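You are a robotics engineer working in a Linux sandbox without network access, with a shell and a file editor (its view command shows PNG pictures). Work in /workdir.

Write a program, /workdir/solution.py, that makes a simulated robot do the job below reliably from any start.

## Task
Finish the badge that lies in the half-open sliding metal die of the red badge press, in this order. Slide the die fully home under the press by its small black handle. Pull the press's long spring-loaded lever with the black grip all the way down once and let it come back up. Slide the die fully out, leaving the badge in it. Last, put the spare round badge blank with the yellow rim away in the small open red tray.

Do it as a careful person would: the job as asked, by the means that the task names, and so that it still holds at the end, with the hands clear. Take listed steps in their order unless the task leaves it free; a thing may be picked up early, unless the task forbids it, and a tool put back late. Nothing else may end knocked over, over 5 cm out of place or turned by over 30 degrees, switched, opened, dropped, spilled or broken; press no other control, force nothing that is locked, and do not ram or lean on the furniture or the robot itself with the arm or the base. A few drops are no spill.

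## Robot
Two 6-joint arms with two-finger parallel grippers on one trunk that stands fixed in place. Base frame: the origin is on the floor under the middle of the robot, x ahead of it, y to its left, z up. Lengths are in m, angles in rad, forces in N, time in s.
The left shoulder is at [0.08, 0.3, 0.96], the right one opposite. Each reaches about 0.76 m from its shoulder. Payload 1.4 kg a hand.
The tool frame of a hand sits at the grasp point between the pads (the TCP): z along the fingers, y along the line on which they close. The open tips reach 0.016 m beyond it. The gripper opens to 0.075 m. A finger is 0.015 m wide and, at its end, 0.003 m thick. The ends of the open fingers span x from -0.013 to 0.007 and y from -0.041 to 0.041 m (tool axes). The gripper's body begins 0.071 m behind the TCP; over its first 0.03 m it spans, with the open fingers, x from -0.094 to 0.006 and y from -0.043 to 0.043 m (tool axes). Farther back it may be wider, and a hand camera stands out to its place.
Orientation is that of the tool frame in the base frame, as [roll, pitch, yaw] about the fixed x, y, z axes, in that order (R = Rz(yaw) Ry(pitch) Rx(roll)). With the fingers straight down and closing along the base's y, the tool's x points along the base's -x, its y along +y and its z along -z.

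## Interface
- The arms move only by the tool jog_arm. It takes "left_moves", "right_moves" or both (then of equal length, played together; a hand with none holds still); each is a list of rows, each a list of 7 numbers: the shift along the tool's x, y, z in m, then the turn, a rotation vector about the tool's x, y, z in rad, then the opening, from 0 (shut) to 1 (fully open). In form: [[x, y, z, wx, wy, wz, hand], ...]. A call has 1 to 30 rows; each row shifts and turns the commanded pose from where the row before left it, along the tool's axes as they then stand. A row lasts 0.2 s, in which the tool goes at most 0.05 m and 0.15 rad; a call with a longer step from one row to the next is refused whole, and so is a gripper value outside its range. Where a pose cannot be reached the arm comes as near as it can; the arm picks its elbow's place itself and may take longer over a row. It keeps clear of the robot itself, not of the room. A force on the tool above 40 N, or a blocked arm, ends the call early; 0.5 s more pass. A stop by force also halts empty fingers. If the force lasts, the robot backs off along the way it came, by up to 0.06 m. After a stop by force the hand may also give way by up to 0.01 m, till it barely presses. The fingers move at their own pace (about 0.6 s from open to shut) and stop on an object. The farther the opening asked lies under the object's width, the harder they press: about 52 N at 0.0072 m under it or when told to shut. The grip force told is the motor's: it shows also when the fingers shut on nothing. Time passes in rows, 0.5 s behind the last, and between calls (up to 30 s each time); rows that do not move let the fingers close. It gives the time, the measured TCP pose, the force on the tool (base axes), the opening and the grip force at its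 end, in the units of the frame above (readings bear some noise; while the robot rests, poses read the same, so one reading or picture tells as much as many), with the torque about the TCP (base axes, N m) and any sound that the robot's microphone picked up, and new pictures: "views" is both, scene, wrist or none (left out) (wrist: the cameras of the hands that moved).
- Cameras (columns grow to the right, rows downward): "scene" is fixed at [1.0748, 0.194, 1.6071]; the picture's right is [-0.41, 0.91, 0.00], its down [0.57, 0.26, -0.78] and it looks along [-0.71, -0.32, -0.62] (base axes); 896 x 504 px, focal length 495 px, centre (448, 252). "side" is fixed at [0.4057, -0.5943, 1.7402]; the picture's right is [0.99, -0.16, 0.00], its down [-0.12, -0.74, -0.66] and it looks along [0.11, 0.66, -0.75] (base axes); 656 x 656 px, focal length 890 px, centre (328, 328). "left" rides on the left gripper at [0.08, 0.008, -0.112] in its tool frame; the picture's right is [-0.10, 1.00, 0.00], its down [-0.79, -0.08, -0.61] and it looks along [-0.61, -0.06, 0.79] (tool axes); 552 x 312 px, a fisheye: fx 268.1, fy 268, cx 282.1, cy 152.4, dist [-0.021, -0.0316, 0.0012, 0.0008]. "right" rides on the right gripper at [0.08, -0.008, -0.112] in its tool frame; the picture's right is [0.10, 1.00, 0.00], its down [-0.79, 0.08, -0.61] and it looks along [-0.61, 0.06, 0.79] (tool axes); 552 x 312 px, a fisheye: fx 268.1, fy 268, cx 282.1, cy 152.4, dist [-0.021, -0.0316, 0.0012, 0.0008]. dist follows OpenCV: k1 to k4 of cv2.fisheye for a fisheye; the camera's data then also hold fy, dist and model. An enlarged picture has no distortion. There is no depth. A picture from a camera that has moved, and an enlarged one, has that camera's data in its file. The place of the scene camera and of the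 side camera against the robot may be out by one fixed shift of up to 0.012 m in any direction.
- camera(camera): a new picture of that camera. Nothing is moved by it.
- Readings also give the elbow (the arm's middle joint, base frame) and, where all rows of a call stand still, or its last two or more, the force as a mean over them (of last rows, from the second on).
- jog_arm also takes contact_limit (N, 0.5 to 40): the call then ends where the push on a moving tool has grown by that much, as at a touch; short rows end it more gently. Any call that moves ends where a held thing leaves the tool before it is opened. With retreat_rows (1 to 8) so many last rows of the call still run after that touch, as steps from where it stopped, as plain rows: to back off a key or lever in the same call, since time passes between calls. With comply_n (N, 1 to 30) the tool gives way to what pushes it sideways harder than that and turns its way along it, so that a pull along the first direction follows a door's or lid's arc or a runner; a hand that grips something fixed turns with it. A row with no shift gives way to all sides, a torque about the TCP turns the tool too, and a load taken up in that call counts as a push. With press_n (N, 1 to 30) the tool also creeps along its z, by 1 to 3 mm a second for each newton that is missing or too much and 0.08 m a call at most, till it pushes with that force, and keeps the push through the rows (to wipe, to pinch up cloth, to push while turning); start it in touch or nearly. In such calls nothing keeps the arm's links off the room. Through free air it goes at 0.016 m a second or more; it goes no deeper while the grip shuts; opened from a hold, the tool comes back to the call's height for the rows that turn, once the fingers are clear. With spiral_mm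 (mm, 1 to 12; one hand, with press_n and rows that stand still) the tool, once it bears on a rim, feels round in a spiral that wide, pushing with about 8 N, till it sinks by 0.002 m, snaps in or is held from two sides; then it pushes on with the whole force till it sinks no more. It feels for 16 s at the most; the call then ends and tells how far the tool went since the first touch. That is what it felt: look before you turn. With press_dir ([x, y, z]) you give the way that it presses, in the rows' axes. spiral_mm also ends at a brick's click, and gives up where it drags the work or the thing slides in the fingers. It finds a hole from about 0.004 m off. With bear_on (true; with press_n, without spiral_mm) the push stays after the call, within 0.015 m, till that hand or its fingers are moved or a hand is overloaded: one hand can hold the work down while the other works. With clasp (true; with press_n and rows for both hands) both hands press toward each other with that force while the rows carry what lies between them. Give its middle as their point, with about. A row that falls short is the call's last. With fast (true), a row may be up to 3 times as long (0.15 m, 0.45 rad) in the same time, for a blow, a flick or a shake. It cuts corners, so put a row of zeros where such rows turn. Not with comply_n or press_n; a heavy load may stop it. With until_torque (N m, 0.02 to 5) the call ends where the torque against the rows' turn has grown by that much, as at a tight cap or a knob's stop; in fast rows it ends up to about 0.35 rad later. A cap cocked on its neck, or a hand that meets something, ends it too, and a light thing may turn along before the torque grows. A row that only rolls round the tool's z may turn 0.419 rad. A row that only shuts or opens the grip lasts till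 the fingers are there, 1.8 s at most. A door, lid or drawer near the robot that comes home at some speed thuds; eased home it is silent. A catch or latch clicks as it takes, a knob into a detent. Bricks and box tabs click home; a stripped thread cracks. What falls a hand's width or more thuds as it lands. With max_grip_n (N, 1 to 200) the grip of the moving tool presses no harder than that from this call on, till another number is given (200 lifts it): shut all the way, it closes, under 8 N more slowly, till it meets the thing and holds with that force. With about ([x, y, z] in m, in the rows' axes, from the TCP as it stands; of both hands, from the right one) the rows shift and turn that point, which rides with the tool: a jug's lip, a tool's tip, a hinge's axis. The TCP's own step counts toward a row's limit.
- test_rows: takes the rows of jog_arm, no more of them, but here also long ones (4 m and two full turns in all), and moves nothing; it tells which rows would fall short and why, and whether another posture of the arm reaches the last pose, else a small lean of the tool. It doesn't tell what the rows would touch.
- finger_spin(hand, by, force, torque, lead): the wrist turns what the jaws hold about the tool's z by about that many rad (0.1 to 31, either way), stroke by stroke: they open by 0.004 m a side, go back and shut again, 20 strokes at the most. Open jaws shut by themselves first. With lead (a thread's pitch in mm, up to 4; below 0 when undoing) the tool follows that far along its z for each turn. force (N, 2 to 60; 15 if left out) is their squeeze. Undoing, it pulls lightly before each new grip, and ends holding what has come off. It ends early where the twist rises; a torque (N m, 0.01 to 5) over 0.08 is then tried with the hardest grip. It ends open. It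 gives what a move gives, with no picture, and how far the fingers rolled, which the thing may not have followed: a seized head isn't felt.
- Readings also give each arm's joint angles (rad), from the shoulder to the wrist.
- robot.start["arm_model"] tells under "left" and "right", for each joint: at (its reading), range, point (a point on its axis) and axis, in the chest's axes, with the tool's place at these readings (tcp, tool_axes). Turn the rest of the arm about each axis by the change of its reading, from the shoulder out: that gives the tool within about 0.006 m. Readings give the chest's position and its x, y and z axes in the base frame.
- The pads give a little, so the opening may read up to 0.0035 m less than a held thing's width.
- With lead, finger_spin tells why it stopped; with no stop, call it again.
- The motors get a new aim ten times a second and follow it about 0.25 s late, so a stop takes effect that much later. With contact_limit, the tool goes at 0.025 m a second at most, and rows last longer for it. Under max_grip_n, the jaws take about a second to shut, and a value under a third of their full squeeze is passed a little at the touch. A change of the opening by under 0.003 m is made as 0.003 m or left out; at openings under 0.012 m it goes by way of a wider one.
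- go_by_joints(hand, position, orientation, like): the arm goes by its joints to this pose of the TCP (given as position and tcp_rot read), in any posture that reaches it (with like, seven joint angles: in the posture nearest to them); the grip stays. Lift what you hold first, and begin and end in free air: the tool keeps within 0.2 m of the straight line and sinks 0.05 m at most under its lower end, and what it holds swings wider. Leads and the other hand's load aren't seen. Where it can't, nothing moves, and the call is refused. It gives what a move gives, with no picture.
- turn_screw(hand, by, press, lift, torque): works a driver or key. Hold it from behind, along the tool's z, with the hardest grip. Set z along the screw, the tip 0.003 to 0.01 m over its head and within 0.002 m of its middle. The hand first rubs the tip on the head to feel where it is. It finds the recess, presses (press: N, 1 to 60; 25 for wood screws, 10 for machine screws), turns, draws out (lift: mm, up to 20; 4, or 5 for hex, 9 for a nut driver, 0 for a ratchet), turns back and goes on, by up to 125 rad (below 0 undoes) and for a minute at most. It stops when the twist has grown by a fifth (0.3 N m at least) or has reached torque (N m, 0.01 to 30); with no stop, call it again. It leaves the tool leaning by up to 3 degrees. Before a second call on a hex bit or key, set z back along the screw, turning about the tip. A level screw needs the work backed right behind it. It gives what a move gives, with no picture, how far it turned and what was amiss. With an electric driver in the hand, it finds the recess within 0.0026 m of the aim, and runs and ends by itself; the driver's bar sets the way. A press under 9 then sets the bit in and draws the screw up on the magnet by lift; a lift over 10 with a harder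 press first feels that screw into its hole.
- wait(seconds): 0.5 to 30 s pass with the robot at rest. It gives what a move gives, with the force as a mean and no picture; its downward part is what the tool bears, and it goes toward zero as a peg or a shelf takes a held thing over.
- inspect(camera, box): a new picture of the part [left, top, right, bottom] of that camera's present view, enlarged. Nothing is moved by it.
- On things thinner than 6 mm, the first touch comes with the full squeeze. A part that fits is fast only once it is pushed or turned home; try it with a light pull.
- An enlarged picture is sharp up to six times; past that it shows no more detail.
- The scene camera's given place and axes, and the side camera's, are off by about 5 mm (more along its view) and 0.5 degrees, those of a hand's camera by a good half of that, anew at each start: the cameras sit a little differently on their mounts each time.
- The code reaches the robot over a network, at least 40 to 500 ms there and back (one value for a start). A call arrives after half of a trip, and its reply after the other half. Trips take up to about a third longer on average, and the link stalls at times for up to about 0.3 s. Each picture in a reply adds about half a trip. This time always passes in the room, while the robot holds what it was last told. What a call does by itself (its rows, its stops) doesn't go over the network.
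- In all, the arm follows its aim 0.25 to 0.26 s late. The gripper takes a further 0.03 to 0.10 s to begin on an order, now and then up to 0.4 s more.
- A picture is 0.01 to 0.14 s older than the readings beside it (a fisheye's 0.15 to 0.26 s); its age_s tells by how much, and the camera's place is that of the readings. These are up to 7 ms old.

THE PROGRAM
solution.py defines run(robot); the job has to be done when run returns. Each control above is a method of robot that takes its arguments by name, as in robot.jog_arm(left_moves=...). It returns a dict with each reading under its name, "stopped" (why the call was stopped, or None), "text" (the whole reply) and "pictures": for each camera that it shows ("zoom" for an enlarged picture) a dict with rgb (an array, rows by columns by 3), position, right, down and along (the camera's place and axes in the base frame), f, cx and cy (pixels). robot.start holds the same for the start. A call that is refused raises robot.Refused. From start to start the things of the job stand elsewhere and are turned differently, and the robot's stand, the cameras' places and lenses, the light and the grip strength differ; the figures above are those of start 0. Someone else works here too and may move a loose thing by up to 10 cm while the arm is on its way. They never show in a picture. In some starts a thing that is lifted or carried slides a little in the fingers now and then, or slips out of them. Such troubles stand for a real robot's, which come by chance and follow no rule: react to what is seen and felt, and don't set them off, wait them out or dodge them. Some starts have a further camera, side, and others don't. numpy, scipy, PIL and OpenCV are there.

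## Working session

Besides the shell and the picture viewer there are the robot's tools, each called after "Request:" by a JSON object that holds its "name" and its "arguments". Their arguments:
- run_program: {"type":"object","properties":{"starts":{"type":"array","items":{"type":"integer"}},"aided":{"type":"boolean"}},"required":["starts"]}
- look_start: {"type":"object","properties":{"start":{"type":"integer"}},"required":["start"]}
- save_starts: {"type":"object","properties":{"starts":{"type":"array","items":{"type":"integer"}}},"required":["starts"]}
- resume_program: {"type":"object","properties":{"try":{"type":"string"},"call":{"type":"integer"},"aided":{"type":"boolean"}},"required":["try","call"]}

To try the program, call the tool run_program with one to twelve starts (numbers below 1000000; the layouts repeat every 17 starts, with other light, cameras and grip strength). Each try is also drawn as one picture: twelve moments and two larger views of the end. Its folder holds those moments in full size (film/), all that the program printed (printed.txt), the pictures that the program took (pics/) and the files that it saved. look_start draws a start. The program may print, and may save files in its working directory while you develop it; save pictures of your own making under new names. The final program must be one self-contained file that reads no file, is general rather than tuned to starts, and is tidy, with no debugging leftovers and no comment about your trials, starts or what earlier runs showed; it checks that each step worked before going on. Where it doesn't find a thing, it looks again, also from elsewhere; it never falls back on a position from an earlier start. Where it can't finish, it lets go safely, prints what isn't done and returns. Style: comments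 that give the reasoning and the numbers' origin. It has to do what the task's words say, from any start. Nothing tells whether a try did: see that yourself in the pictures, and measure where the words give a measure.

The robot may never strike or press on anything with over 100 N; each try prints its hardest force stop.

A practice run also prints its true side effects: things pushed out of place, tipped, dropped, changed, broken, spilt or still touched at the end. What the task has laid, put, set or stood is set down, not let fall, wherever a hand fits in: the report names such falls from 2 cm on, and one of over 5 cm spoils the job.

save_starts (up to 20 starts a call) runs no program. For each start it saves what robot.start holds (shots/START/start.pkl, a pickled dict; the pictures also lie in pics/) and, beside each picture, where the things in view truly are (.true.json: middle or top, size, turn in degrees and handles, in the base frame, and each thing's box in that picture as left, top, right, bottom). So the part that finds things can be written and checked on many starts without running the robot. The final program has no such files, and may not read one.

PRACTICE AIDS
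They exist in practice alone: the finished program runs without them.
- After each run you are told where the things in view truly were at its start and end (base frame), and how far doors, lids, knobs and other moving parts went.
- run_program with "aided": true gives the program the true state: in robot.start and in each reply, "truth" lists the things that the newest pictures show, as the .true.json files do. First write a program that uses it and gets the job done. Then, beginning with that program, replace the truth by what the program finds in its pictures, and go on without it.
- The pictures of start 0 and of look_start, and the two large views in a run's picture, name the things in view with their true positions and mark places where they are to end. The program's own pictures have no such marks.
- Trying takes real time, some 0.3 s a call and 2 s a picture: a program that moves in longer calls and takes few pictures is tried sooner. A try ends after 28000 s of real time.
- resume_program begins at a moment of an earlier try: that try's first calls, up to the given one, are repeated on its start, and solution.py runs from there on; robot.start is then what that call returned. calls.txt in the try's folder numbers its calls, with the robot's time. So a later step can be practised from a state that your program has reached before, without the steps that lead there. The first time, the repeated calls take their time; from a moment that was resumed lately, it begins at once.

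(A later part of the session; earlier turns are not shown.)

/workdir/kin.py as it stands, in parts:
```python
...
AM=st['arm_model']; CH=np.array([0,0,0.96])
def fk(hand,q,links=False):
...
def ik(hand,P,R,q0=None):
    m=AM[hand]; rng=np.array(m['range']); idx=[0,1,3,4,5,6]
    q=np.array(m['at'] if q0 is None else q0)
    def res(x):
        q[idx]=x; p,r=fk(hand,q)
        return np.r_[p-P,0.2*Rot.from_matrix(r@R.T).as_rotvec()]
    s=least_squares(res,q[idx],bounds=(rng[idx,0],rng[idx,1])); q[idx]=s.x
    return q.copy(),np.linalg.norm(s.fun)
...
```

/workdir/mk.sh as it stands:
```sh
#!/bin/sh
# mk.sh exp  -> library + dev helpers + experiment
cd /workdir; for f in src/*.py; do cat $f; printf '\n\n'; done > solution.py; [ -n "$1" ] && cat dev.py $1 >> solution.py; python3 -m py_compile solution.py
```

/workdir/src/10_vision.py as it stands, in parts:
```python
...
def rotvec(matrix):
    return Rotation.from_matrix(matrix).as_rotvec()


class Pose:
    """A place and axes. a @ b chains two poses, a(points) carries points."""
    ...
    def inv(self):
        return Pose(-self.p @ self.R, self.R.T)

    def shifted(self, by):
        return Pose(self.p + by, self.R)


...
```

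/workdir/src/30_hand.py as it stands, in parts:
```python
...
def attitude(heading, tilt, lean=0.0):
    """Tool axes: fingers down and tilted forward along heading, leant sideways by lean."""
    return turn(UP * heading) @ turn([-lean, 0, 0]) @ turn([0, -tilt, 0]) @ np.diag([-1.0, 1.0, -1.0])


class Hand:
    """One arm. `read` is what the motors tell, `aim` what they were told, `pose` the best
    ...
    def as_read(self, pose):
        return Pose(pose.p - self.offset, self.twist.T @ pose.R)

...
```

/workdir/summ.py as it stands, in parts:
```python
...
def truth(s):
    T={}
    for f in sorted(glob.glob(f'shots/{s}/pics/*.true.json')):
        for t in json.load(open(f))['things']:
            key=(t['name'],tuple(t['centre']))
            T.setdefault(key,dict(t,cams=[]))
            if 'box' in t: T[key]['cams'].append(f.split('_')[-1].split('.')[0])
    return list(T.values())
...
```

```bash
cd /workdir && cat summ.py kin.py k2.py; cat runs/004_start0/printed.txt | head -80; cat runs/005_start0/printed.txt | head -80; python3 -c "
import summ
for s in range(17):
    T=summ.truth(s)
    ram=[t for t in T if t['name']=='press ram'][0]['centre'];tin=[t for t in T if t['name']=='badge tin'][0]
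    bl=[t for t in T if t['name']=='badge blank' and t['yaw']!=-45][0]['centre']
    print(s,ram,tin['centre'],tin['yaw'],bl)
for t in summ.truth(0): print(t)
"
```

```text
import json,pickle,glob,numpy as np,sys
def truth(s):
    T={}
    for f in sorted(glob.glob(f'shots/{s}/pics/*.true.json')):
        for t in json.load(open(f))['things']:
            key=(t['name'],tuple(t['centre']))
            T.setdefault(key,dict(t,cams=[]))
            if 'box' in t: T[key]['cams'].append(f.split('_')[-1].split('.')[0])
    return list(T.values())
if __name__=='__main__':
  for s in map(int,sys.argv[1:]):
    st=pickle.load(open(f'shots/{s}/start.pkl','rb'))
    print('==',s,st['left_position'],st['right_position'],st['chest position'],{c:(p['rgb'].shape[:2],p['f'],np.round(p['position'],2).tolist()) for c,p in st['pictures'].items() if c in('scene','side')})
    for t in truth(s):
        if t['name']=='half deck': continue
        print('   ',t['name'],t['centre'],t.get('handles',''),t.get('axis',''),t.get('pivot',''),t.get('now',''),t.get('shut_open',''),t.get('size',''),t.get('yaw',''),''.join(c[:2]+',' for c in t['cams']))
import numpy as np,pickle
from scipy.spatial.transform import Rotation as Rot
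from scipy.optimize import least_squares
st=pickle.load(open('/workdir/shots/0/start.pkl','rb'))
AM=st['arm_model']; CH=np.array([0,0,0.96])
def fk(hand,q,links=False):
    m=AM[hand]; R=np.eye(3); t=np.zeros(3); L=[]
    for a,p,ax,qi in zip(m['at'],m['point'],m['axis'],q):
        ax=np.array(ax,float);p=np.array(p)
        if np.linalg.norm(ax)>0:
            Ri=Rot.from_rotvec(ax/np.linalg.norm(ax)*(qi-a)).as_matrix()
            t=t+R@(p-Ri@p);R=R@Ri
        L.append((R,t+CH))
    P=R@np.array(m['tcp'])+t+CH; Rt=R@np.array(m['tool_axes']).T
    return (P,Rt,L) if links else (P,Rt)
def ik(hand,P,R,q0=None):
    m=AM[hand]; rng=np.array(m['range']); idx=[0,1,3,4,5,6]
    q=np.array(m['at'] if q0 is None else q0)
    def res(x):
        q[idx]=x; p,r=fk(hand,q)
        return np.r_[p-P,0.2*Rot.from_matrix(r@R.T).as_rotvec()]
    s=least_squares(res,q[idx],bounds=(rng[idx,0],rng[idx,1])); q[idx]=s.x
    return q.copy(),np.linalg.norm(s.fun)
def box(lo,hi,n=0.008):
    g=[np.linspace(a,b,max(2,int((b-a)/n)+1)) for a,b in zip(lo,hi)]
    return np.stack(np.meshgrid(*g),-1).reshape(-1,3)
def hand_pts(w):
    P={}
    zs=[0.016,-0.026,-0.04,-0.071]; 
    f=[]
    for z in np.arange(-0.071,-0.01,0.005):
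        xm=np.interp(-z,[-0.016,0.026,0.04,0.071],[-0.006,-0.05,-0.094,-0.094])
        for x in np.linspace(xm,0.006,10):
            for s in(-1,1):
                for t in (0,0.008): f.append([x,s*(w/2+t),z])
    for s in(-1,1): f.append([-0.094,s*(w/2+0.008),-0.04])
    P['finger']=np.array(f)
    P['body']=box([-0.094,-0.043,-0.101],[0.006,0.043,-0.071])
    a=np.linspace(0,6.28,16)
    P['wrist']=np.array([[-0.044+0.029*np.cos(t),0.029*np.sin(t),z] for t in a for z in np.arange(-0.2,-0.1,0.01)])
    P['cam']=box([0.066,-0.022,-0.141],[0.098,0.022,-0.108])
    return P
def arm_pts(hand,L):
    m=AM[hand];P={}
    tcp=np.array(m['tcp'])
    mot=box([0.075,-0.03,0.135],[0.145,0.03,0.215])+tcp
    P['j6']=mot@L[4][0].T+L[4][1]
    j5=np.array(m['point'][4]);el=np.array(m['point'][3])
    b=box([-0.035,-0.04,-0.04],[0.04,0.04,0.04])+j5
    P['j5']=b@L[4][0].T+L[4][1]
    fa=np.vstack([box([-0.01,-0.035,-0.02],[0.01,0.035,0.04],0.02)+j5+(el-j5)*s for s in np.linspace(0,1,15)])
    P['fore']=fa@L[3][0].T+L[3][1]
    return P
def dbox(P,lo,hi): return np.linalg.norm(np.maximum(0,np.maximum(np.array(lo)-P,P-np.array(hi))),axis=1)
def dseg(P,a,b):
    a=np.array(a);b=np.array(b);t=np.clip((P-a)@(b-a)/((b-a)@(b-a)),0,1); return np.linalg.norm(P-a-t[:,None]*(b-a),axis=1)
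def press_d(P,ang=0,grip=True):
    piv=np.array([-0.02,0,0.16]);a=np.radians(62-ang);g=piv+0.1926*np.array([np.cos(a),0,np.sin(a)])
    D={'cheek':dbox(P,[-0.07,-0.032,0.112],[0.018,0.032,0.164]),'ram':dseg(P,[0,0,0.065],[0,0,0.07])-0.024,'rod':dseg(P,piv,g)-0.008,'low':P[:,2]-0.03}
    if grip:D['grip']=dseg(P,g-[0,0.04,0],g+[0,0.04,0])-0.012
    return {k:v.min() for k,v in D.items()}
def frame(o,yaw=np.radians(135)):
    return np.array([o[0],o[1],0.75]),Rot.from_euler('z',yaw).as_matrix()
def tool(head,tilt,side=0):
    # heading (0: along -X of the press frame), forward tilt, sideways tilt
    return Rot.from_euler('z',180+head,degrees=True).as_matrix()@Rot.from_euler('x',side,degrees=True).as_matrix()@Rot.from_euler('y',-tilt,degrees=True).as_matrix()@np.diag([-1,1,-1])
def check(hand,o,p,Rl,w=0.04,ang=0,grip=True):
    O,F=frame(o); q,e=ik(hand,O+F@p,F@Rl); P,R,L=fk(hand,q,True)
    pts={k:(v@R.T+P-O)@F for k,v in hand_pts(w).items()}
    pts.update({k:(v-O)@F for k,v in arm_pts(hand,L).items()})
    c=sorted((round(d*1000),k,n) for k,v in pts.items() for n,d in press_d(v,ang,grip).items() if not(k=='finger' and n=='low'))
    return q,e,c[:4]
if __name__=='__main__':
    for o in ((0.697,-0.216),(0.626,-0.145)):
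      for hand,head,tilt,side in (('right',0,45,0),('right',0,50,0),('right',20,48,0),('right',35,50,0),('right',30,45,10),('right',45,45,15),('right',60,40,20),('right',90,25,20),('right',90,25,15),('left',0,48,0)):
        for u in (0.0645,0.15):
            Rl=tool(head,tilt,-side)
            q,e,c=check(hand,o,np.array([u,0,0.04])-0.004*Rl[:,2],Rl)
            print(o,hand,head,tilt,side,u,np.round(q,2),round(e,4),c)
from kin import *
def lever_R(el,head,sx):
    r=np.array([-np.cos(np.radians(el)),0,-np.sin(np.radians(el))])
    z=r*np.cos(np.radians(head))+np.array([0,-1,0])*np.sin(np.radians(head))
    x=sx*(np.array([0,1,0])*np.cos(np.radians(head))+r*np.sin(np.radians(head)))
    return np.c_[x,np.cross(z,x),z]
for o in ((0.697,-0.216),(0.697,-0.145),(0.626,-0.145)):
  for hand,head,sx in (('right',0,1),('right',0,-1),('right',30,1),('right',30,-1),('right',50,1),('right',50,-1),('left',0,1)):
    out=[]
    for ang,el in ((0,35),(0,20),(30,25),(60,25)):
        a=np.radians(62-ang);g=np.array([-0.02+0.1926*np.cos(a),0.02,0.16+0.1926*np.sin(a)])
        q,e,c=check(hand,o,g,lever_R(el,head,sx),0.024,ang,False)
        out.append(f'{np.round(q[[1,3,4,5,6]],1)} {e*1000:.0f}')
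    print(o,hand,head,sx,*out,sep=' | ')
view       t 4.0 tcp [180.6  60.7 111.4] lag [0.6 0.7 1.4] [-0.5 -0.1 -0. ] F [1.1 5.  0.2] w 0.075 {'die': 0.05, 'lever': -0.0} 
mount [ 0.0025 -0.0022 -0.0019  0.0006  0.0009  0.0009] (np.float64(0.8625), 69)
  loc view slide 0.0501 swing 0.0 off [4.  2.8 8.4] [-1.3 -0.1  0.6] agree [  0.84 242.  ] sd [0.0008 0.0019 0.0016 0.0008]
pre        t 6.0 tcp [137.2  14.9  75.2] lag [ 1.2 -2.1  3.4] [-0.5  0.2 -0.2] F [1.8 5.9 1.1] w 0.045 {'die': 0.05, 'lever': -0.0} 
pre        t 7.9 tcp [136.   16.1  72.7] lag [ 0.8 -4.4  7.6] [-0.9  0.6 -0.2] F [1.4 2.4 1.6] w 0.045 {'die': 0.05, 'lever': -0.0} 
  loc pre slide 0.0499 swing 0.0 off [5.2 2.2 7.7] [-1.3 -0.3  1.1] agree [  0.86 254.  ] sd [0.0006 0.0011 0.0007 0.0006]
pre2       t 10.2 tcp [133.2  15.3  66.6] lag [ 1.8 -0.9  0.9] [-0.1 -0.1  0.1] F [ 1.3  4.7 -0.4] w 0.045 {'die': 0.05, 'lever': -0.0} 
in         t 11.9 tcp [112.    1.4  46.2] lag [-0.1  0.5  4.1] [-0.2  0.3 -0.2] F [2.4 5.8 0.7] w 0.045 {'die': 0.05, 'lever': -0.0} 
in         t 12.9 tcp [112.3   0.5  42.9] lag [-1.7  1.   4.1] [ 0.1  0.2 -0.4] F [0.6 1.1 0.9] w 0.045 {'die': 0.05, 'lever': -0.0} 
  loc in slide 0.0503 swing 0.0 off [5.  2.3 6.2] [-1.5  0.2  0.9] agree [  0.76 176.  ] sd [0.0005 0.0006 0.0005 0.0005]
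grip       t 14.8 tcp [113.4  -2.6  41.5] lag [-0.4 -2.3  4.2] [-1.2 -0.6 -0.7] F [1.7 4.  2.1] w 0.0192 {'die': 0.049, 'lever': -0.0} 
  loc grip slide 0.049 swing 0.0 off [5.1 2.7 6.9] [-1.4  0.   0.9] agree [  0.72 188.  ] sd [0.0005 0.0007 0.0005 0.0005]
push       t 16.7 tcp [108.3  -1.9  42.5] lag [ 4.4 -2.   4.5] [-1.5 -1.4 -1.1] F [4.2 8.5 2.4] w 0.019 {'die': 0.0447, 'lever': -0.0} 
  loc push slide 0.0445 swing 0.0 off [5.9 2.5 6.7] [-1.5  0.1  1. ] agree [  0.8 210. ] sd [0.0005 0.0006 0.0005 0.0005]
push       t 18.6 tcp [100.9  -1.9  42.3] lag [ 6.2 -1.7  4.5] [-1.6 -1.9 -1.4] F [5.3 9.  2.5] w 0.0187 {'die': 0.0364, 'lever': -0.0} 
push       t 20.1 tcp [90.8 -2.  42.3] lag [ 6.2 -1.9  4.5] [-1.7 -2.  -1.5] F [ 5.7 10.   2.8] w 0.0187 {'die': 0.0263, 'lever': -0.0} 
  loc push slide 0.026 swing 0.0 off [5.4 2.4 6.8] [-1.6  0.1  1.1] agree [  0.74 198.  ] sd [0.0004 0.0006 0.0005 0.0005]
push       t 22.0 tcp [80.3 -2.1 42.5] lag [ 6.1 -1.9  4.6] [-1.8 -2.1 -1.5] F [5.1 9.3 2.2] w 0.0187 {'die': 0.0161, 'lever': -0.0} 
push       t 23.6 tcp [70.5 -2.2 42.3] lag [ 6.3 -1.9  4.4] [-1.8 -2.1 -1.5] F [5.6 9.1 2.1] w 0.0187 {'die': 0.0064, 'lever': -0.0} 
  loc push slide 0.0061 swing 0.0 off [5.1 2.2 6.7] [-1.7  0.1  1.1] agree [  0.77 195.  ] sd [0.0002 0.0006 0.0005 0.0006]
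push       t 25.4 tcp [63.6 -2.5 42.4] lag [ 9.7 -2.   4.6] [-1.6 -2.5 -1.5] F [ 7.9 11.2  2.6] w 0.0187 {'die': -0.0, 'lever': -0.0} 
push       t 27.0 tcp [62.6 -2.5 42.4] lag [18.7 -2.   4.6] [-0.9 -3.8 -1. ] F [10.  12.2  4. ] w 0.0185 {'die': -0.0, 'lever': -0.0} 
  loc push slide -0.0001 swing 0.0 off [5.9 1.6 6.1] [-1.9  0.3  1.1] agree [  0.81 204.  ] sd [0.0003 0.0006 0.0005 0.0007]
push       t 28.9 tcp [62.8 -3.2 41.7] lag [28.1 -2.1  4.5] [-0.2 -5.  -0.4] F [11.6 13.1  5.4] w 0.0182 {'die': -0.0, 'lever': -0.0} 
push       t 30.4 tcp [62.2 -3.4 41.4] lag [37.5 -2.3  4.2] [ 0.7 -6.7  0.5] F [13.7 13.9  6.8] w 0.0177 {'die': -0.0, 'lever': -0.0} 
  loc push slide -0.0008 swing 0.0 off [6.4 1.5 6.7] [-1.6  0.   1.3] agree [  0.77 196.  ] sd [0.0003 0.0006 0.0004 0.0007]
pull       t 32.3 tcp [63.4 -3.4 42.1] lag [28.2 -2.3  4.3] [ 0.3 -6.2  0.7] F [ 2.2 -3.5  6.4] w 0.0177 {'die': -0.0, 'lever': -0.0} 
  loc pull slide -0.0004 swing 0.0 off [5.9 1.3 6.5] [-1.7  0.1  1.2] agree [  0.77 197.  ] sd [0.0004 0.0006 0.0005 0.0007]
pull       t 34.2 tcp [63.5 -4.2 41.9] lag [18.9 -2.9  4.3] [-0.7 -5.5  0.8] F [ 0.2 -2.2  5.8] w 0.0177 {'die': -0.0, 'lever': -0.0} 
pull       t 35.8 tcp [66.2 -5.8 42. ] lag [11.5 -4.5  4.4] [-1.6 -4.2  0.8] F [-2.4 -4.7  3.9] w 0.0177 {'die': -0.0, 'lever': -0.0} 
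pull       t 37.3 tcp [66.5 -6.3 42. ] lag [ 1.8 -5.   4.4] [-2.2 -3.1  0.2] F [-4.3 -5.5  2.2] w 0.018 {'die': -0.0, 'lever': -0.0} 
  loc pull slide -0.0003 swing 0.0 off [1.8 3.6 6.3] [-1.7  0.3  0.8] agree [  0.58 145.  ] sd [0.0004 0.0007 0.0005 0.0008]
pull       t 39.2 tcp [64.3 -4.4 41.9] lag [-6.3 -5.4  4.5] [-2.9 -2.  -0.4] F [-6.3 -6.8  1. ] w 0.018 {'die': 0.0016, 'lever': -0.0} 
pull       t 40.8 tcp [74.2 -4.4 42. ] lag [-6.3 -5.3  4.6] [-2.9 -1.8 -0.5] F [-5.3 -5.1  1. ] w 0.018 {'die': 0.0115, 'lever': -0.0} 
pull       t 42.4 tcp [83.6 -4.3 41.7] lag [-6.9 -5.3  4.3] [-2.9 -1.7 -0.7] F [-3.8 -2.7  1.6] w 0.018 {'die': 0.0211, 'lever': -0.0} 
  loc pull slide 0.0211 swing 0.0 off [2.1 4.3 6.8] [-1.6 -0.   0.9] agree [  0.73 190.  ] sd [0.0004 0.0006 0.0005 0.0005]
pull       t 44.2 tcp [95.3 -3.5 42.2] lag [-5.6 -5.1  4.3] [-2.8 -1.7 -0.8] F [-5.2 -5.3  0.6] w 0.018 {'die': 0.0325, 'lever': -0.0} 
pull       t 45.8 tcp [104.1  -3.4  42.3] lag [-6.8 -5.1  4.4] [-2.8 -1.6 -0.8] F [-4.4 -4.4  1.6] w 0.018 {'die': 0.0414, 'lever': -0.0} 
pull       t 47.4 tcp [112.   -3.4  42.3] lag [-8.9 -5.1  4.4] [-2.8 -1.4 -1.2] F [-4.9 -4.6  1.4] w 0.018 {'die': 0.0493, 'lever': -0.0} 
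  loc pull slide 0.0491 swing 0.0 off [2.1 3.8 6.6] [-1.5  0.   0.7] agree [  0.76 197.  ] sd [0.0005 0.0007 0.0004 0.0006]
pull       t 49.2 tcp [121.6  -3.9  42.1] lag [-9.3 -5.1  4.4] [-2.7 -1.4 -1.3] F [-4.4 -3.4  1.3] w 0.018 {'die': 0.0589, 'lever': -0.0} 
pull       t 50.8 tcp [130.7  -3.7  42.3] lag [-10.2  -4.9   4.6] [-2.6 -1.4 -1.3] F [-4.2 -3.1  1.8] w 0.018 {'die': 0.0682, 'lever': -0.0} 
pull       t 52.4 tcp [141.8  -3.8  42.2] lag [-9.1 -5.   4.5] [-2.5 -1.3 -1.5] F [-3.9 -3.2  1.6] w 0.018 {'die': 0.0794, 'lever': -0.0} 
  loc pull slide 0.0792 swing 0.0 off [2.8 4.  6.6] [-1.5  0.   0.6] agree [  0.75 203.  ] sd [0.0006 0.0008 0.0004 0.0007]
pull       t 54.3 tcp [148.4  -3.7  42.3] lag [-13.2  -5.    4.6] [-2.7 -1.1 -1.6] F [-6.3 -5.4  1.1] w 0.018 {'die': 0.085, 'lever': -0.0} 
pull       t 55.8 tcp [148.9  -3.9  42.5] lag [-22.7  -5.2   4.8] [-3.4 -0.  -2.4] F [-8.2 -5.8  0.1] w 0.018 {'die': 0.085, 'lever': -0.0} 
pull       t 57.5 tcp [149.1  -4.2  42.8] lag [-32.5  -5.5   5.1] [-4.3  0.9 -3.7] F [-9.7 -4.7  0.2] w 0.0177 {'die': 0.085, 'lever': -0.0} 
  loc pull slide 0.0851 swing 0.0 off [1.1 4.  5.9] [-1.4  0.2  0.3] agree [  0.74 199.  ] sd [0.0007 0.0008 0.0004 0.0007]
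rest       t 58.9 tcp [147.4  -4.2  42.1] lag [-32.5  -5.5   5.1] [-4.3  0.9 -3.7] F [-9.9 -5.2 -0.4] w 0.0177 {'die': 0.085, 'lever': -0.0} 
view       t 4.0 tcp [180.6  60.7 111.4] lag [0.6 0.7 1.4] [-0.5 -0.1 -0. ] F [1.1 5.  0.2] w 0.075 {'die': 0.05, 'lever': -0.0} 
mount [ 0.0025 -0.0022 -0.0019  0.0006  0.0009  0.0009] (np.float64(0.8625), 69)
  loc view slide 0.05 swing 0.0 off [4.  2.8 8.3] [-1.3 -0.1  0.6] agree [  0.84 242.  ] sd [0.0008 0.0019 0.0016 0.0008]
v2         t 6.2 tcp [159.  135.3 197.8] lag [-1.  -4.7 -2.2] [ 0.   0.6 -0.1] F [-2.4 -3.8  0.7] w 0.075 {'die': 0.05, 'lever': -0.0} 
  loc v2 slide 0.0494 swing 0.0 off [ 1.3  3.6 10.8] [-1.2  0.5  1.2] agree [  0.96 286.  ] sd [0.0032 0.0028 0.0035 0.0009]
pre        t 9.7 tcp [ 68.5 120.7 319.1] lag [ 2.7  0.7 -2. ] [ 0.4 -0.1  0. ] F [4.2 0.8 0.3] w 0.075 {'die': 0.05, 'lever': -0.0} 
  loc pre0 slide 0.0494 swing -0.7 off [ 1.3  3.6 10.8] [-1.2  0.5  1.2] agree [ 1. 24.] sd [0.0074 0.0073 0.0065 0.01  ]
pre        t 12.2 tcp [ 65.1  74.5 320.9] lag [1.8 2.7 1.5] [-0.2  0.7  0. ] F [ 2.9  3.2 -0.4] w 0.075 {'die': 0.05, 'lever': -0.0} 
  loc pre slide 0.0494 swing -0.6 off [ 1.3  3.6 10.8] [-1.2  0.5  1.2] agree [ 1. 23.] sd [0.0071 0.0049 0.0053 0.01  ]
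in         t 14.6 tcp [ 64.4  -0.1 321.4] lag [0.3 2.6 1.8] [-0.3  0.8  0.1] F [ 3.7  4.3 -0.2] w 0.075 {'die': 0.05, 'lever': -0.0} 
in         t 14.6 tcp [ 64.4  -0.1 321.4] lag [0.3 2.6 1.8] [-0.3  0.8  0.1] F [ 3.7  4.3 -0.2] w 0.075 {'die': 0.05, 'lever': -0.0} 
  loc in slide 0.0494 swing -0.5 off [ 1.3  3.6 10.8] [-1.2  0.5  1.2] agree [ 1. 20.] sd [0.0068 0.002  0.0042 0.01  ]
grip       t 16.7 tcp [ 63.4  -0.2 322.3] lag [-0.7  2.4  2.7] [-0.5  0.9 -0.1] F [2.4 3.4 0. ] w 0.0235 {'die': 0.05, 'lever': 0.4} 
  loc grip slide 0.0494 swing -0.3 off [ 1.3  3.6 10.8] [-1.2  0.5  1.2] agree [1. 3.] sd [0.0083 0.0072 0.009  0.01  ]
down6      t 18.6 tcp [ 77.9  -0.5 313.4] lag [-4.3 -0.5  2.1] [-0.7  0.   0.1] F [-4.2 -3.7  0.8] w 0.0235 {'die': 0.05, 'lever': 5.9} 
      angle 4.6 r 0.192 T [ 0.1273 -0.099   0.23  ] [ 0.098  0.497  0.     1.723 -0.637  0.901 -0.592]
down12     t 20.2 tcp [ 93.3  -0.2 302. ] lag [-4.2 -0.2  2.2] [-0.6 -0.   0.2] F [-4.7 -4.3  0.9] w 0.0232 {'die': 0.05, 'lever': 11.8} 
      angle 10.6 r 0.1917 T [ 0.1768 -0.1909  0.2   ] [ 0.129  0.48   0.     1.81  -0.705  0.934 -0.698]
down18     t 21.7 tcp [106.9  -0.3 289. ] lag [-4.6 -0.3  2.3] [-0.6  0.   0.1] F [-4.7 -5.4  0.4] w 0.0232 {'die': 0.05, 'lever': 17.8} 
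      angle 16.6 r 0.1909 T [ 0.1838 -0.2121  0.16  ] [ 0.162  0.475  0.     1.89  -0.78   0.965 -0.803]
down24     t 23.3 tcp [119.1   0.2 274.8] lag [-4.9  0.2  2.5] [-0.  -0.4 -0.5] F [-3.5 -4.9  1.8] w 0.0232 {'die': 0.05, 'lever': 23.6} 
      angle 22.5 r 0.1904 T [ 0.5091 -0.2687  0.09  ] [ 0.195  0.476  0.     1.958 -0.84   1.011 -0.906]
down30     t 24.9 tcp [130.   -0.1 260.2] lag [-4.9 -0.1  3.6] [-0.1 -0.6 -0.6] F [-3.6 -4.7  3.3] w 0.0235 {'die': 0.05, 'lever': 29.3} 
      angle 28.3 r 0.1904 T [ 0.396 -0.297  0.23 ] [ 0.222  0.499  0.     2.016 -0.922  1.038 -1.004]
down36     t 26.4 tcp [138.5  -0.1 245. ] lag [-5.7 -0.1  5.1] [-0.2 -1.1 -0.6] F [-3.3 -3.8  2.5] w 0.0235 {'die': 0.05, 'lever': 34.8} 
      angle 33.8 r 0.1898 T [ 0.3606 -0.3465  0.22  ] [ 0.244  0.534  0.     2.061 -1.004  1.061 -1.1  ]
down42     t 28.0 tcp [145.9  -0.  228.1] lag [-5.7 -0.   5.8] [-0.4 -1.3 -0.6] F [-2.3 -2.   2.8] w 0.0235 {'die': 0.05, 'lever': 40.6} 
      angle 39.7 r 0.1893 T [ 0.3111 -0.4384  0.17  ] [ 0.265  0.583  0.     2.096 -1.091  1.08  -1.199]
down48     t 29.6 tcp [151.6  -0.2 211.6] lag [-5.6 -0.2  7.6] [-0.6 -1.7 -0.6] F [-2.8 -2.7  4. ] w 0.0235 {'die': 0.05, 'lever': 46.1} 
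      angle 45.3 r 0.1892 T [ 0.3111 -0.4525  0.21  ] [ 0.279  0.641  0.     2.119 -1.173  1.096 -1.295]
down54     t 31.1 tcp [155.9  -0.5 191.8] lag [-5.  -0.5  6.5] [-0.7 -1.4 -0.3] F [-1.8 -1.1  4.7] w 0.0235 {'die': 0.05, 'lever': 52.4} 
      angle 51.8 r 0.1887 T [ 0.5374 -0.3677  0.09  ] [ 0.29   0.719  0.     2.128 -1.265  1.103 -1.403]
down60     t 32.7 tcp [158.1  -0.4 173.5] lag [-4.4 -0.4  7.3] [-0.8 -1.5 -0.2] F [-1.6 -0.8  5. ] w 0.0235 {'die': 0.05, 'lever': 58.2} 
      angle 57.7 r 0.1886 T [ 0.4596 -0.4879  0.12  ] [ 0.295  0.799  0.     2.122 -1.342  1.105 -1.506]
down66     t 34.2 tcp [158.   -0.9 167.2] lag [-4.5 -0.9 20.9] [-2.4  0.9 -0.3] F [0.8 3.2 8.1] w 0.0235 {'die': 0.05, 'lever': 60.0} 
      angle 59.7 r 0.1881 T [ 0.7849 -0.3182  0.08  ] [ 0.297  0.855  0.     2.108 -1.415  1.105 -1.532]
down72     t 35.8 tcp [157.5  -2.  167. ] lag [-5.  -2.  40.6] [-4.8  2.9 -0.2] F [ 2.1  7.  15.1] w 0.025 {'die': 0.05, 'lever': 60.0} 
      angle 59.9 r 0.1876 T [ 2.5456 -0.5233  0.3   ] [ 0.295  0.904  0.     2.087 -1.491  1.103 -1.543]
down78     t 37.4 tcp [156.8  -3.  166.3] lag [-5.7 -3.  59.7] [-5.7  5.1  0.4] F [ 5.8 17.7 27.9] w 0.0257 {'die': 0.05, 'lever': 60.0} 
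      angle 60.2 r 0.1868 T [ 4.3982 -1.6122  0.31  ] [ 0.291  0.929  0.     2.072 -1.518  1.089 -1.574]
down84     t 38.3 tcp [156.7  -2.5 169.3] lag [0. 0. 0.] [0. 0. 0.] F [-0.   1.6  4.5] w 0.0255 {'die': 0.05, 'lever': 60.0} stopped in row 2 (right hand): the force on the tool passed its limit at 44 N (the readings are from after the stop); the commanded pose is now the measured one
      angle 59.4 r 0.1869 T [ 2.3122 -0.1202 -0.08  ] [ 0.284  0.922  0.     2.073 -1.511  1.072 -1.607]
t: 38.3
left_position: [0.3972, 0.3022, 0.8848]
left_tcp_rot: [-3.135, 0.003, -3.138]
left_wrist_force: [-0.2, 0.0, -0.8]
left_ft_torque: [0.02, 0.02, 0.04]
left_gripper_width: 0.075
left_grip_force: 0.1
left_joint angles: [-0.009, 0.466, 0.0, 1.628, 1.044, 1.564, -0.005]
left_elbow: [0.199, 0.3008, 1.1959]
right_position: [0.5913, -0.1016, 0.9085]
right_tcp_rot: [-1.494, -0.078, -0.792]
right_wrist_force: [-1.1, -1.1, 4.5]
right_ft_torque: [-1.55, 1.72, -0.08]
right_gripper_width: 0.0255
right_grip_force: 52.0
right_joint angles: [0.284, 0.922, 0.0, 2.073, -1.511, 1.072, -1.607]
right_elbow: [0.2812, -0.2349, 1.1201]
right joints allow a turn about the tool's z of: [3.491, -0.349]
chest position: [-0.0, 0.0002, 0.9599]
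chest axes: [[1.0, 0.0001, 0.0001], [-0.0001, 1.0, -0.0001], [-0.0001, 0.0001, 1.0]]
stops so far: 1, the hardest at 44 N
stopped in row 2 (right hand): the force on the tool passed its limit at 44 N (the readings are from after the stop); the commanded pose is now the measured one
up72       t 40.7 tcp [156.6  -2.4 167.4] lag [-5.8 -2.4 41. ] [-5.6  4.5 -0.4] F [ 1.3  7.1 13.5] w 0.0255 {'die': 0.05, 'lever': 60.0} 
      angle 59.8 r 0.1868 T [ 2.6234 -0.1344 -0.14  ] [ 0.297  0.922  0.     2.079 -1.517  1.108 -1.564]
up60       t 42.7 tcp [156.1  -1.2 179.4] lag [-6.3 -1.2 13.2] [-3.1  0.4 -0.9] F [-2.8 -1.9  0.1] w 0.0238 {'die': 0.05, 'lever': 56.4} 
      angle 55.9 r 0.1872 T [ 0.5728 -0.1061  0.25  ] [ 0.298  0.822  0.     2.112 -1.401  1.121 -1.517]
up48       t 44.6 tcp [150.1  -0.9 213.2] lag [-7.1 -0.9  9.2] [-2.5  1.5 -1.5] F [-2.8 -4.4 -0.1] w 0.0238 {'die': 0.05, 'lever': 45.6} 
      angle 44.9 r 0.1882 T [0.5303 0.0495 0.07  ] [ 0.284  0.672  0.     2.119 -1.244  1.119 -1.332]
up36       t 46.6 tcp [135.6  -1.1 247.5] lag [-8.5 -1.1  7.6] [-2.   1.7 -1.7] F [-0.6 -0.4  0.6] w 0.0238 {'die': 0.05, 'lever': 33.8} 
      angle 32.9 r 0.1885 T [0.594  0.1131 0.06  ] [ 0.25   0.555  0.     2.065 -1.066  1.086 -1.131]
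up24       t 48.6 tcp [115.   -0.8 278.3] lag [-9.  -0.8  6. ] [-1.7  2.2 -1.7] F [-0.8 -1.   0.2] w 0.0238 {'die': 0.05, 'lever': 22.1} 
      angle 21.0 r 0.1895 T [0.6081 0.1556 0.08  ] [ 0.197  0.492  0.     1.963 -0.897  1.033 -0.929]
up12       t 50.5 tcp [ 87.3   0.5 303.7] lag [-10.1   0.5   3.9] [-1.7  2.9 -1.7] F [-0.6 -2.1  0.2] w 0.0238 {'die': 0.05, 'lever': 10.7} 
      angle 9.1 r 0.1893 T [0.4667 0.3818 0.21  ] [ 0.133  0.485  0.     1.826 -0.75   0.969 -0.731]
up0        t 52.5 tcp [ 59.1   0.5 321.9] lag [-6.7  0.5  0.8] [-0.9  2.6 -1. ] F [4.5 3.9 0. ] w 0.0235 {'die': 0.05, 'lever': -0.0} 
      angle -1.7 r 0.1902 T [ 0.0707  0.5657 -0.14  ] [ 0.066  0.524  0.     1.644 -0.59   0.892 -0.531]
open0      t 54.2 tcp [ 63.    0.4 319.4] lag [-2.8  0.4 -1.7] [-0.7 -0.6 -0.4] F [2.6 2.3 0.2] w 0.075 {'die': 0.05, 'lever': -0.0} 
      angle -0.5 r 0.1898 T [-0.0778  0.0778 -0.06  ] [ 0.066  0.524  0.     1.644 -0.585  0.878 -0.478]
0 [0.697, -0.216, 0.828] [0.542, 0.03, 0.765] 110.0 [0.354, 0.036, 0.753]
1 [0.697, -0.145, 0.828] [0.586, 0.105, 0.765] -79.0 [0.465, 0.059, 0.753]
2 [0.661, -0.18, 0.828] [0.502, -0.024, 0.765] 144.0 [0.327, 0.163, 0.753]
3 [0.697, -0.145, 0.828] [0.482, 0.011, 0.765] -22.0 [0.459, 0.247, 0.753]
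4 [0.626, -0.145, 0.828] [0.532, 0.081, 0.765] -102.0 [0.392, 0.204, 0.753]
5 [0.697, -0.216, 0.828] [0.568, 0.128, 0.765] 73.0 [0.479, -0.052, 0.753]
6 [0.697, -0.216, 0.828] [0.595, 0.013, 0.765] 128.0 [0.414, 0.1, 0.753]
7 [0.661, -0.18, 0.828] [0.417, 0.1, 0.765] -119.0 [0.302, 0.175, 0.753]
8 [0.626, -0.145, 0.828] [0.49, 0.069, 0.765] -135.0 [0.304, 0.161, 0.753]
9 [0.661, -0.18, 0.828] [0.429, 0.011, 0.765] -62.0 [0.295, 0.218, 0.753]
10 [0.661, -0.18, 0.828] [0.498, 0.051, 0.765] 138.0 [0.296, 0.206, 0.753]
11 [0.661, -0.18, 0.828] [0.49, 0.138, 0.765] -134.0 [0.262, 0.142, 0.753]
12 [0.661, -0.18, 0.828] [0.483, -0.005, 0.765] -65.0 [0.332, 0.081, 0.753]
13 [0.661, -0.18, 0.828] [0.466, 0.008, 0.765] 132.0 [0.331, 0.187, 0.753]
14 [0.661, -0.18, 0.828] [0.485, -0.03, 0.765] -91.0 [0.323, 0.032, 0.753]
15 [0.626, -0.145, 0.828] [0.466, 0.141, 0.765] -27.0 [0.376, 0.018, 0.753]
16 [0.661, -0.18, 0.828] [0.443, -0.008, 0.765] 75.0 [0.391, 0.132, 0.753]
{'name': 'badge die', 'centre': [0.657, -0.176, 0.773], 'handles': [[0.616, -0.135, 0.786]], 'moves': 'slides', 'axis': [-0.71, 0.71, 0.0], 'now': 0.05, 'shut_open': [0.0, 0.085], 'box': [51, 193, 81, 230], 'cams': ['left', 'right', 'scene', 'side']}
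{'name': 'badge press lever', 'centre': [0.66, -0.179, 1.045], 'handles': [[0.647, -0.166, 1.08]], 'moves': 'turns', 'axis': [-0.71, -0.71, 0.0], 'pivot': [0.711, -0.23, 0.91], 'now': -0.0, 'shut_open': [0.0, 60.0], 'box': [13, 249, 68, 329], 'cams': ['left', 'right', 'scene', 'side']}
{'name': 'badge blank', 'centre': [0.354, 0.036, 0.753], 'size': [0.044, 0.044, 0.006], 'yaw': -168.0, 'tilt': 0, 'foot_top_z': [0.75, 0.756], 'box': [54, 30, 89, 75], 'cams': ['left', 'right', 'scene', 'side']}
{'name': 'badge tin', 'centre': [0.542, 0.03, 0.765], 'size': [0.12, 0.1, 0.03], 'yaw': 110.0, 'tilt': 0, 'foot_top_z': [0.75, 0.78], 'box': [68, 132, 152, 213], 'cams': ['left', 'right', 'scene', 'side']}
{'name': 'badge blank', 'centre': [0.655, 0.344, 0.753], 'size': [0.044, 0.044, 0.006], 'yaw': -45.0, 'tilt': 0, 'foot_top_z': [0.75, 0.756], 'box': [304, 218, 332, 239], 'cams': ['left', 'right', 'side']}
{'name': 'badge blank', 'centre': [0.661, -0.18, 0.784], 'size': [0.044, 0.044, 0.006], 'yaw': -45.0, 'tilt': 0, 'foot_top_z': [0.781, 0.787], 'box': [55, 208, 71, 224], 'cams': ['left', 'right', 'scene', 'side']}
{'name': 'press ram', 'centre': [0.697, -0.216, 0.828], 'moves': 'slides', 'axis': [0.0, 0.0, -1.0], 'now': 0.0, 'shut_open': [-0.001, 0.022], 'box': [37, 219, 73, 269], 'cams': ['left', 'right', 'scene', 'side']}
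{'name': 'half deck', 'centre': [0.718, 0.153, 0.756], 'size': [0.063, 0.088, 0.013], 'yaw': -139.0, 'tilt': 0, 'foot_top_z': [0.75, 0.763], 'box': [219, 235, 235, 257], 'cams': ['left', 'right', 'side']}
{'name': 'half deck', 'centre': [0.824, 0.259, 0.756], 'size': [0.063, 0.088, 0.013], 'yaw': -131.0, 'tilt': 0, 'foot_top_z': [0.75, 0.763], 'box': [244, 262, 287, 278], 'cams': ['left', 'right', 'side']}
```

View /workdir/start0/pics/000_scene.png

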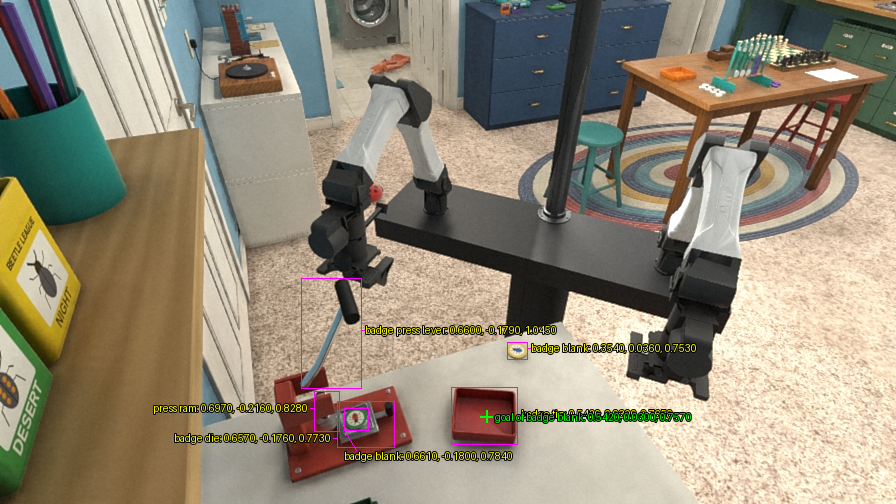

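View /workdir/start0/pics/000_side.png

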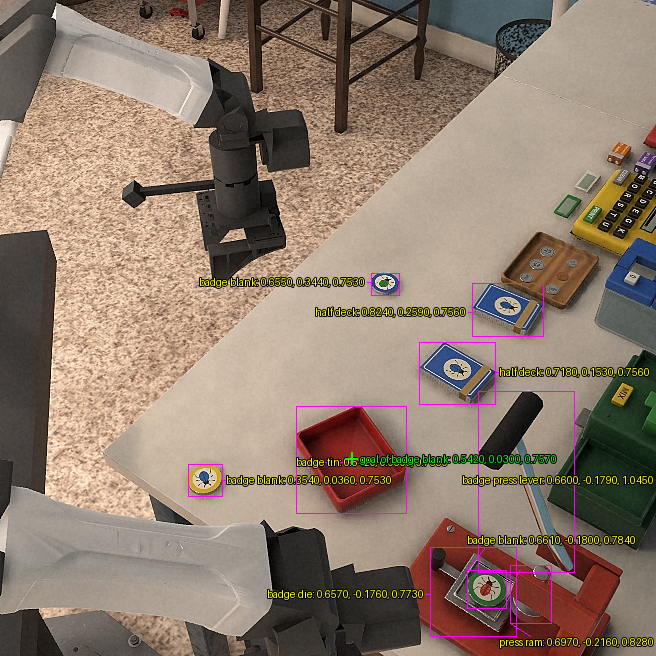

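```bash
cd /workdir && ls runs/005_start0; python3 - <<'E'
from kin import *
import pickle,glob
np.set_printoptions(precision=3,suppress=True,linewidth=170)
print(AM['right'])
L=pickle.load(open(glob.glob('runs/005_start0/**/log.pkl',recursive=True)[0],'rb'))
idx=[0,1,3,4,5,6]
def jac(q):
    p,R=fk('right',q);J=[]
    for i in idx:
        d=np.array(q,float);d[i]+=1e-5;p2,R2=fk('right',d)
        J.append(np.r_[p2-p,Rot.from_matrix(R2@R.T).as_rotvec()]/1e-5)
    return np.array(J).T
for l in L:
    q=np.array(l['q']);p,R=fk('right',q)
    qa,e=ik('right',l['aim'][0]+p-l['read'][0],l['aim'][1]@l['read'][1].T@R,q)
    J=jac(q);tau=-J.T@np.r_[l['f'],l['t']]
    print((qa-q)[idx],tau,round(e,4),np.round(p-l['read'][0],4))
E
```

```text
calls.txt
film
film.png
fit_01_view.png
fit_02_v2.png
fit_03_pre0.png
fit_04_pre.png
fit_05_in.png
fit_06_grip.png
log.pkl
pics
printed.txt
solution.py
{'at': [-0.00349, 0.46775, 0.0, 1.63014, 1.04842, 1.57795, -0.00436], 'range': [[-2.58309, 3.01942], [-1.53589, 2.05949], [0.0, 0.0], [0.03491, 3.05433], [-1.53589, 1.53589], [0.03491, 3.10669], [-2.05949, 2.05949]], 'point': [[0.06, -0.3, -0.0409], [0.08, -0.3, 0.0], [0.08, -0.3, 0.0], [0.199, -0.3005, 0.2356], [0.441, -0.3013, 0.1642], [0.4801, -0.3015, 0.09], [0.4404, -0.3016, 0.0549]], 'axis': [[0.0, 0.0, 1.0], [0.0035, 1.0, 0.0], [0.0, 0.0, 0.0], [0.0035, 1.0, 0.0], [0.0035, 1.0, 0.0], [-1.0, 0.0035, 0.0048], [-0.0048, -0.0072, -1.0]], 'slides': [False, False, False, False, False, False, False], 'tcp': [0.3958, -0.3026, -0.0759], 'tool_axes': [[-1.0, -0.0009, 0.0048], [-0.0009, 1.0, -0.0072], [-0.0048, -0.0072, -1.0]]}
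[ 0.008 -0.011  0.013  0.014  0.009 -0.01 ] [ 0.752 -0.212  0.973  0.232 -0.361  0.077] 0.0 [-0.     0.001 -0.   ]
[ 0.009 -0.01   0.012  0.011  0.012 -0.009] [ 0.889 -0.257  1.104  0.175 -0.433 -0.004] 0.0 [ 0.001 -0.001 -0.   ]
[ 0.009 -0.01   0.013  0.01   0.011 -0.007] [ 0.742 -0.533  1.09   0.059 -0.437 -0.05 ] 0.0 [-0.  0. -0.]
[ 0.007 -0.     0.014 -0.014 -0.001 -0.007] [ 0.397  0.131  1.318  0.054 -0.3   -0.091] 0.0 [0.    0.    0.001]
[ 0.007  0.002  0.015 -0.015 -0.003 -0.012] [ 0.418  1.103  2.05   0.454 -0.17  -0.071] 0.0 [ 0. -0.  0.]
[ 0.009  0.007  0.017 -0.02  -0.002 -0.022] [ 0.54   0.748  1.543  0.22  -0.16  -0.167] 0.0 [ 0. -0.  0.]
[ 0.009  0.01   0.014 -0.017 -0.    -0.027] [ 0.523  1.041  1.268  0.249 -0.113 -0.273] 0.0 [-0.     0.001  0.   ]
[ 0.009  0.016  0.013 -0.018 -0.002 -0.035] [ 0.564  1.722  1.878  0.529 -0.113 -0.236] 0.0 [ 0.    -0.001 -0.   ]
[ 0.009  0.012  0.011 -0.011  0.004 -0.03 ] [ 0.577  1.963  1.508  0.508 -0.152 -0.134] 0.0 [-0. -0.  0.]
[ 0.008  0.015  0.007 -0.008  0.005 -0.033] [ 0.488  2.18   1.498  0.596 -0.095 -0.249] 0.0 [ 0.    -0.     0.001]
[ 0.007  0.031  0.003  0.014  0.002 -0.006] [0.233 3.386 1.215 1.13  0.063 0.055] 0.0 [-0.     0.001  0.   ]
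[ 0.008  0.058 -0.001  0.038  0.005  0.006] [0.245 5.366 1.049 1.28  0.332 0.198] 0.0 [ 0. -0. -0.]
[ 0.013  0.106 -0.014  0.021  0.022  0.035] [ 0.876  9.599  0.793  2.478  0.413 -0.288] 0.0 [-0.     0.    -0.001]
[0. 0. 0. 0. 0. 0.] [ 0.447  0.299 -0.865 -0.975 -0.078  0.091] 0.0 [ 0.    -0.001 -0.   ]
[0.008 0.04  0.009 0.062 0.002 0.027] [ 1.124  4.604  0.672  1.019 -0.209  0.557] 0.0 [-0.001  0.001 -0.001]
[ 0.006 -0.008  0.017  0.052 -0.009 -0.021] [ 0.741 -0.401  0.12  -0.561 -0.108 -0.089] 0.0 [0. 0. 0.]
[ 0.003 -0.015  0.013  0.052 -0.023  0.003] [ 0.305 -0.451  0.636 -0.439 -0.159  0.092] 0.0 [ 0.    -0.001 -0.   ]
[ 0.004 -0.016  0.013  0.044 -0.025  0.009] [ 0.173 -0.166 -0.099 -0.312 -0.02   0.175] 0.0 [-0.  0.  0.]
[ 0.004 -0.015  0.009  0.043 -0.026  0.017] [ 0.082 -0.404 -0.123 -0.352 -0.01   0.211] 0.0 [ 0. -0.  0.]
[ 0.007 -0.015 -0.001  0.055 -0.023  0.027] [-0.534 -0.194  0.265 -0.03   0.192  0.426] 0.0 [-0.     0.001 -0.001]
[ 0.004 -0.009 -0.006  0.037 -0.014  0.031] [-0.881  0.931 -0.419  0.093  0.49   0.402] 0.0 [ 0. -0. -0.]
[ 0.005 -0.009 -0.006  0.031 -0.001 -0.021] [-0.529  0.6   -0.232  0.017  0.321 -0.022] 0.0 [0. 0. 0.]
[ 0.005 -0.035  0.01   0.019 -0.002 -0.026] [ 0.463 -0.184  0.822  0.26  -0.47   0.118] 0.0 [ 0. -0.  0.]
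```

```bash
cd /workdir && cat > exp.py <<'E'
def reach(h,poses):
    path=[h.aim]+[h.as_read(p) for p in poses]
    rows=[[*m.p.tolist(),*rotvec(m.R).tolist(),1.0] for m in [a.inv()@b for a,b in zip(path,path[1:])]]
    return h.robot.test_rows(**{f'{h.side}_moves':rows})
def run(robot):
    h=Hand(robot,'left');rad=np.radians
    seen=set()
    for tx,ty in ((0.2,0.2),(0.262,0.142),(0.26,0.0),(0.323,0.032),(0.39,0.13),(0.46,0.06),(0.479,-0.052),(0.595,0.013),(0.66,-0.03)):
        d=np.array([tx-0.06,ty-0.3]);b=np.arctan2(d[1],d[0]);out=''
        for sw in (0,-40,40):
            out+=f' sw{sw} '
            for tilt in (0,10,20,30,40,50):
                R=attitude(b+rad(sw),rad(tilt));P=Pose(np.array([tx,ty,0.748])-0.0165*R[:,2],R)
                r=reach(h,[P.shifted([0,0,0.1]),P]);t=r['text']
                ok='every row is in reach' in t
                out+='O' if ok else '.'
                if not ok and len(seen)<12 and t[-60:] not in seen: seen.add(t[-60:]);print(tx,ty,sw,tilt,list(r.keys()),t)
        print(tx,ty,round(np.linalg.norm(d),3),out)
E
./mk.sh exp.py
```

```text
(no output)
```

Request:
{"name": "run_program", "arguments": {"starts": [11]}}

```text
start 11: the program ran to its end; ended at 9 s after 162 calls; force stops 0; side effects: badge press lever was not taken as far as it goes; picture: runs/008_start11/film.png
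truly, at the start (base frame, m): badge die middle [0.622, -0.141, 0.773], slid to 0.05 (shut 0.0, open 0.085); badge press lever middle [0.624, -0.144, 1.045], turned to -0.0 degrees (shut 0.0, open 60.0); badge blank middle [0.262, 0.142, 0.753], turned 71.0 degrees; badge tin middle [0.49, 0.138, 0.765], turned -134.0 degrees; badge blank middle [0.549, 0.371, 0.753], turned -45.0 degrees; half deck middle [0.612, 0.18, 0.756], turned -139.0 degrees; badge blank middle [0.626, -0.145, 0.784], turned -45.0 degrees; press ram middle [0.661, -0.18, 0.828], slid to 0.0 (shut -0.001, open 0.022); half deck middle [0.718, 0.286, 0.756], turned -131.0 degrees; night drawer middle [0.553, 0.182, 0.489], slid to 0.0 (shut 0.0, open 0.27)
truly, at the end (base frame, m): badge die middle [0.622, -0.141, 0.773], slid to 0.05 (shut 0.0, open 0.085); badge press lever middle [0.624, -0.144, 1.045], turned to -0.0 degrees (shut 0.0, open 60.0); badge blank middle [0.262, 0.142, 0.753], turned 71.0 degrees; badge tin middle [0.49, 0.138, 0.765], turned -134.0 degrees; badge blank middle [0.549, 0.371, 0.753], turned -45.0 degrees; half deck middle [0.612, 0.18, 0.756], turned -139.0 degrees; badge blank middle [0.626, -0.145, 0.784], turned -45.0 degrees; press ram middle [0.661, -0.18, 0.828], slid to 0.0 (shut -0.001, open 0.022); half deck middle [0.718, 0.286, 0.756], turned -131.0 degrees; night drawer middle [0.553, 0.182, 0.489], slid to 0.0 (shut 0.0, open 0.27)
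truly, parts that move: badge die slides from 0 (shut) to 85 (open) mm: 50 at the start, 50 to 50 on the way, 50 at the end; badge press lever turns from 0 (shut) to 60 (open) degrees: -0 at the start, -0 to -0 on the way, -0 at the end; press ram slides from -1 (shut) to 22 (open) mm: 0 at the start, 0 to 0 on the way, 0 at the end; night drawer slides from 0 (shut) to 270 (open) mm: 0 at the start, 0 to 0 on the way, 0 at the end
m would meet the robot's body; short by 0.07 m and 0.279 rad; no clear posture reaches the last pose from here)
0.2 0.2 0 50 ['stopped', 'text', 'left hand would fall short', 'pictures'] left hand would fall short: row 1, 2 (row 1: the arm would meet the robot's body; short by 0.074 m and 0.332 rad; no clear posture reaches the last pose from here)
0.2 0.2 -40 0 ['stopped', 'text', 'left hand would fall short', 'pictures'] left hand would fall short: row 1, 2 (row 1: the arm would meet the robot's body; short by 0.006 m and 0.035 rad; no clear posture reaches the last pose from here; it does with the tool turned by [-0.14, 0.506, 0.0] rad about the base axes)
0.2 0.2 -40 10 ['stopped', 'text', 'left hand would fall short', 'pictures'] left hand would fall short: row 1, 2 (row 1: the arm would meet the robot's body; short by 0.007 m and 0.035 rad; no clear posture reaches the last pose from here)
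0.2 0.2 -40 20 ['stopped', 'text', 'left hand would fall short', 'pictures'] left hand would fall short: row 1, 2 (row 1: the arm would meet the robot's body; short by 0.008 m and 0.052 rad; no clear posture reaches the last pose from here)
0.2 0.2 -40 50 ['stopped', 'text', 'left hand would fall short', 'pictures'] left hand would fall short: row 1, 2 (row 1: the arm would meet the robot's body; short by 0.011 m and 0.07 rad; no clear posture reaches the last pose from here)
0.2 0.2 40 10 ['stopped', 'text', 'left hand would fall short', 'pictures'] left hand would fall short: row 2 (row 2: the arm would meet the robot's body; short by 0.026 m and 0.0 rad; no clear posture reaches the last pose from here; it does with the tool turned by [-0.017, 0.262, 0.0] rad about the base axes)
0.2 0.2 40 20 ['stopped', 'text', 'left hand would fall short', 'pictures'] left hand would fall short: row 2 (row 2: the arm would meet the robot's body; short by 0.058 m and 0.0 rad; no clear posture reaches the last pose from here; it does with the tool turned by [-0.035, 0.524, 0.0] rad about the base axes)
0.2 0.2 0.172  sw0 ...... sw-40 ...... sw40 O.....
0.262 0.142 0.256  sw0 OO.... sw-40 OOOOOO sw40 O.....
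0.26 0.0 0.361  sw0 OOOOO. sw-40 OOOOOO sw40 O.....
0.323 0.032 0.375  sw0 OOOOOO sw-40 OOOOOO sw40 OOOO..
0.39 0.13 0.371  sw0 OOOOOO sw-40 OOOOOO sw40 OOOOOO
0.46 0.06 0.466  sw0 OOOOOO sw-40 OOOOOO sw40 OOOOOO
0.479 -0.052 0.547  sw0 ..OOOO sw-40 ..OOOO sw40 ..OOOO
0.595 0.013 0.607  sw0 ...OOO sw-40 ....OO sw40 ....OO
0.66 -0.03 0.685  sw0 .....O sw-40 ...... sw40 ......
```

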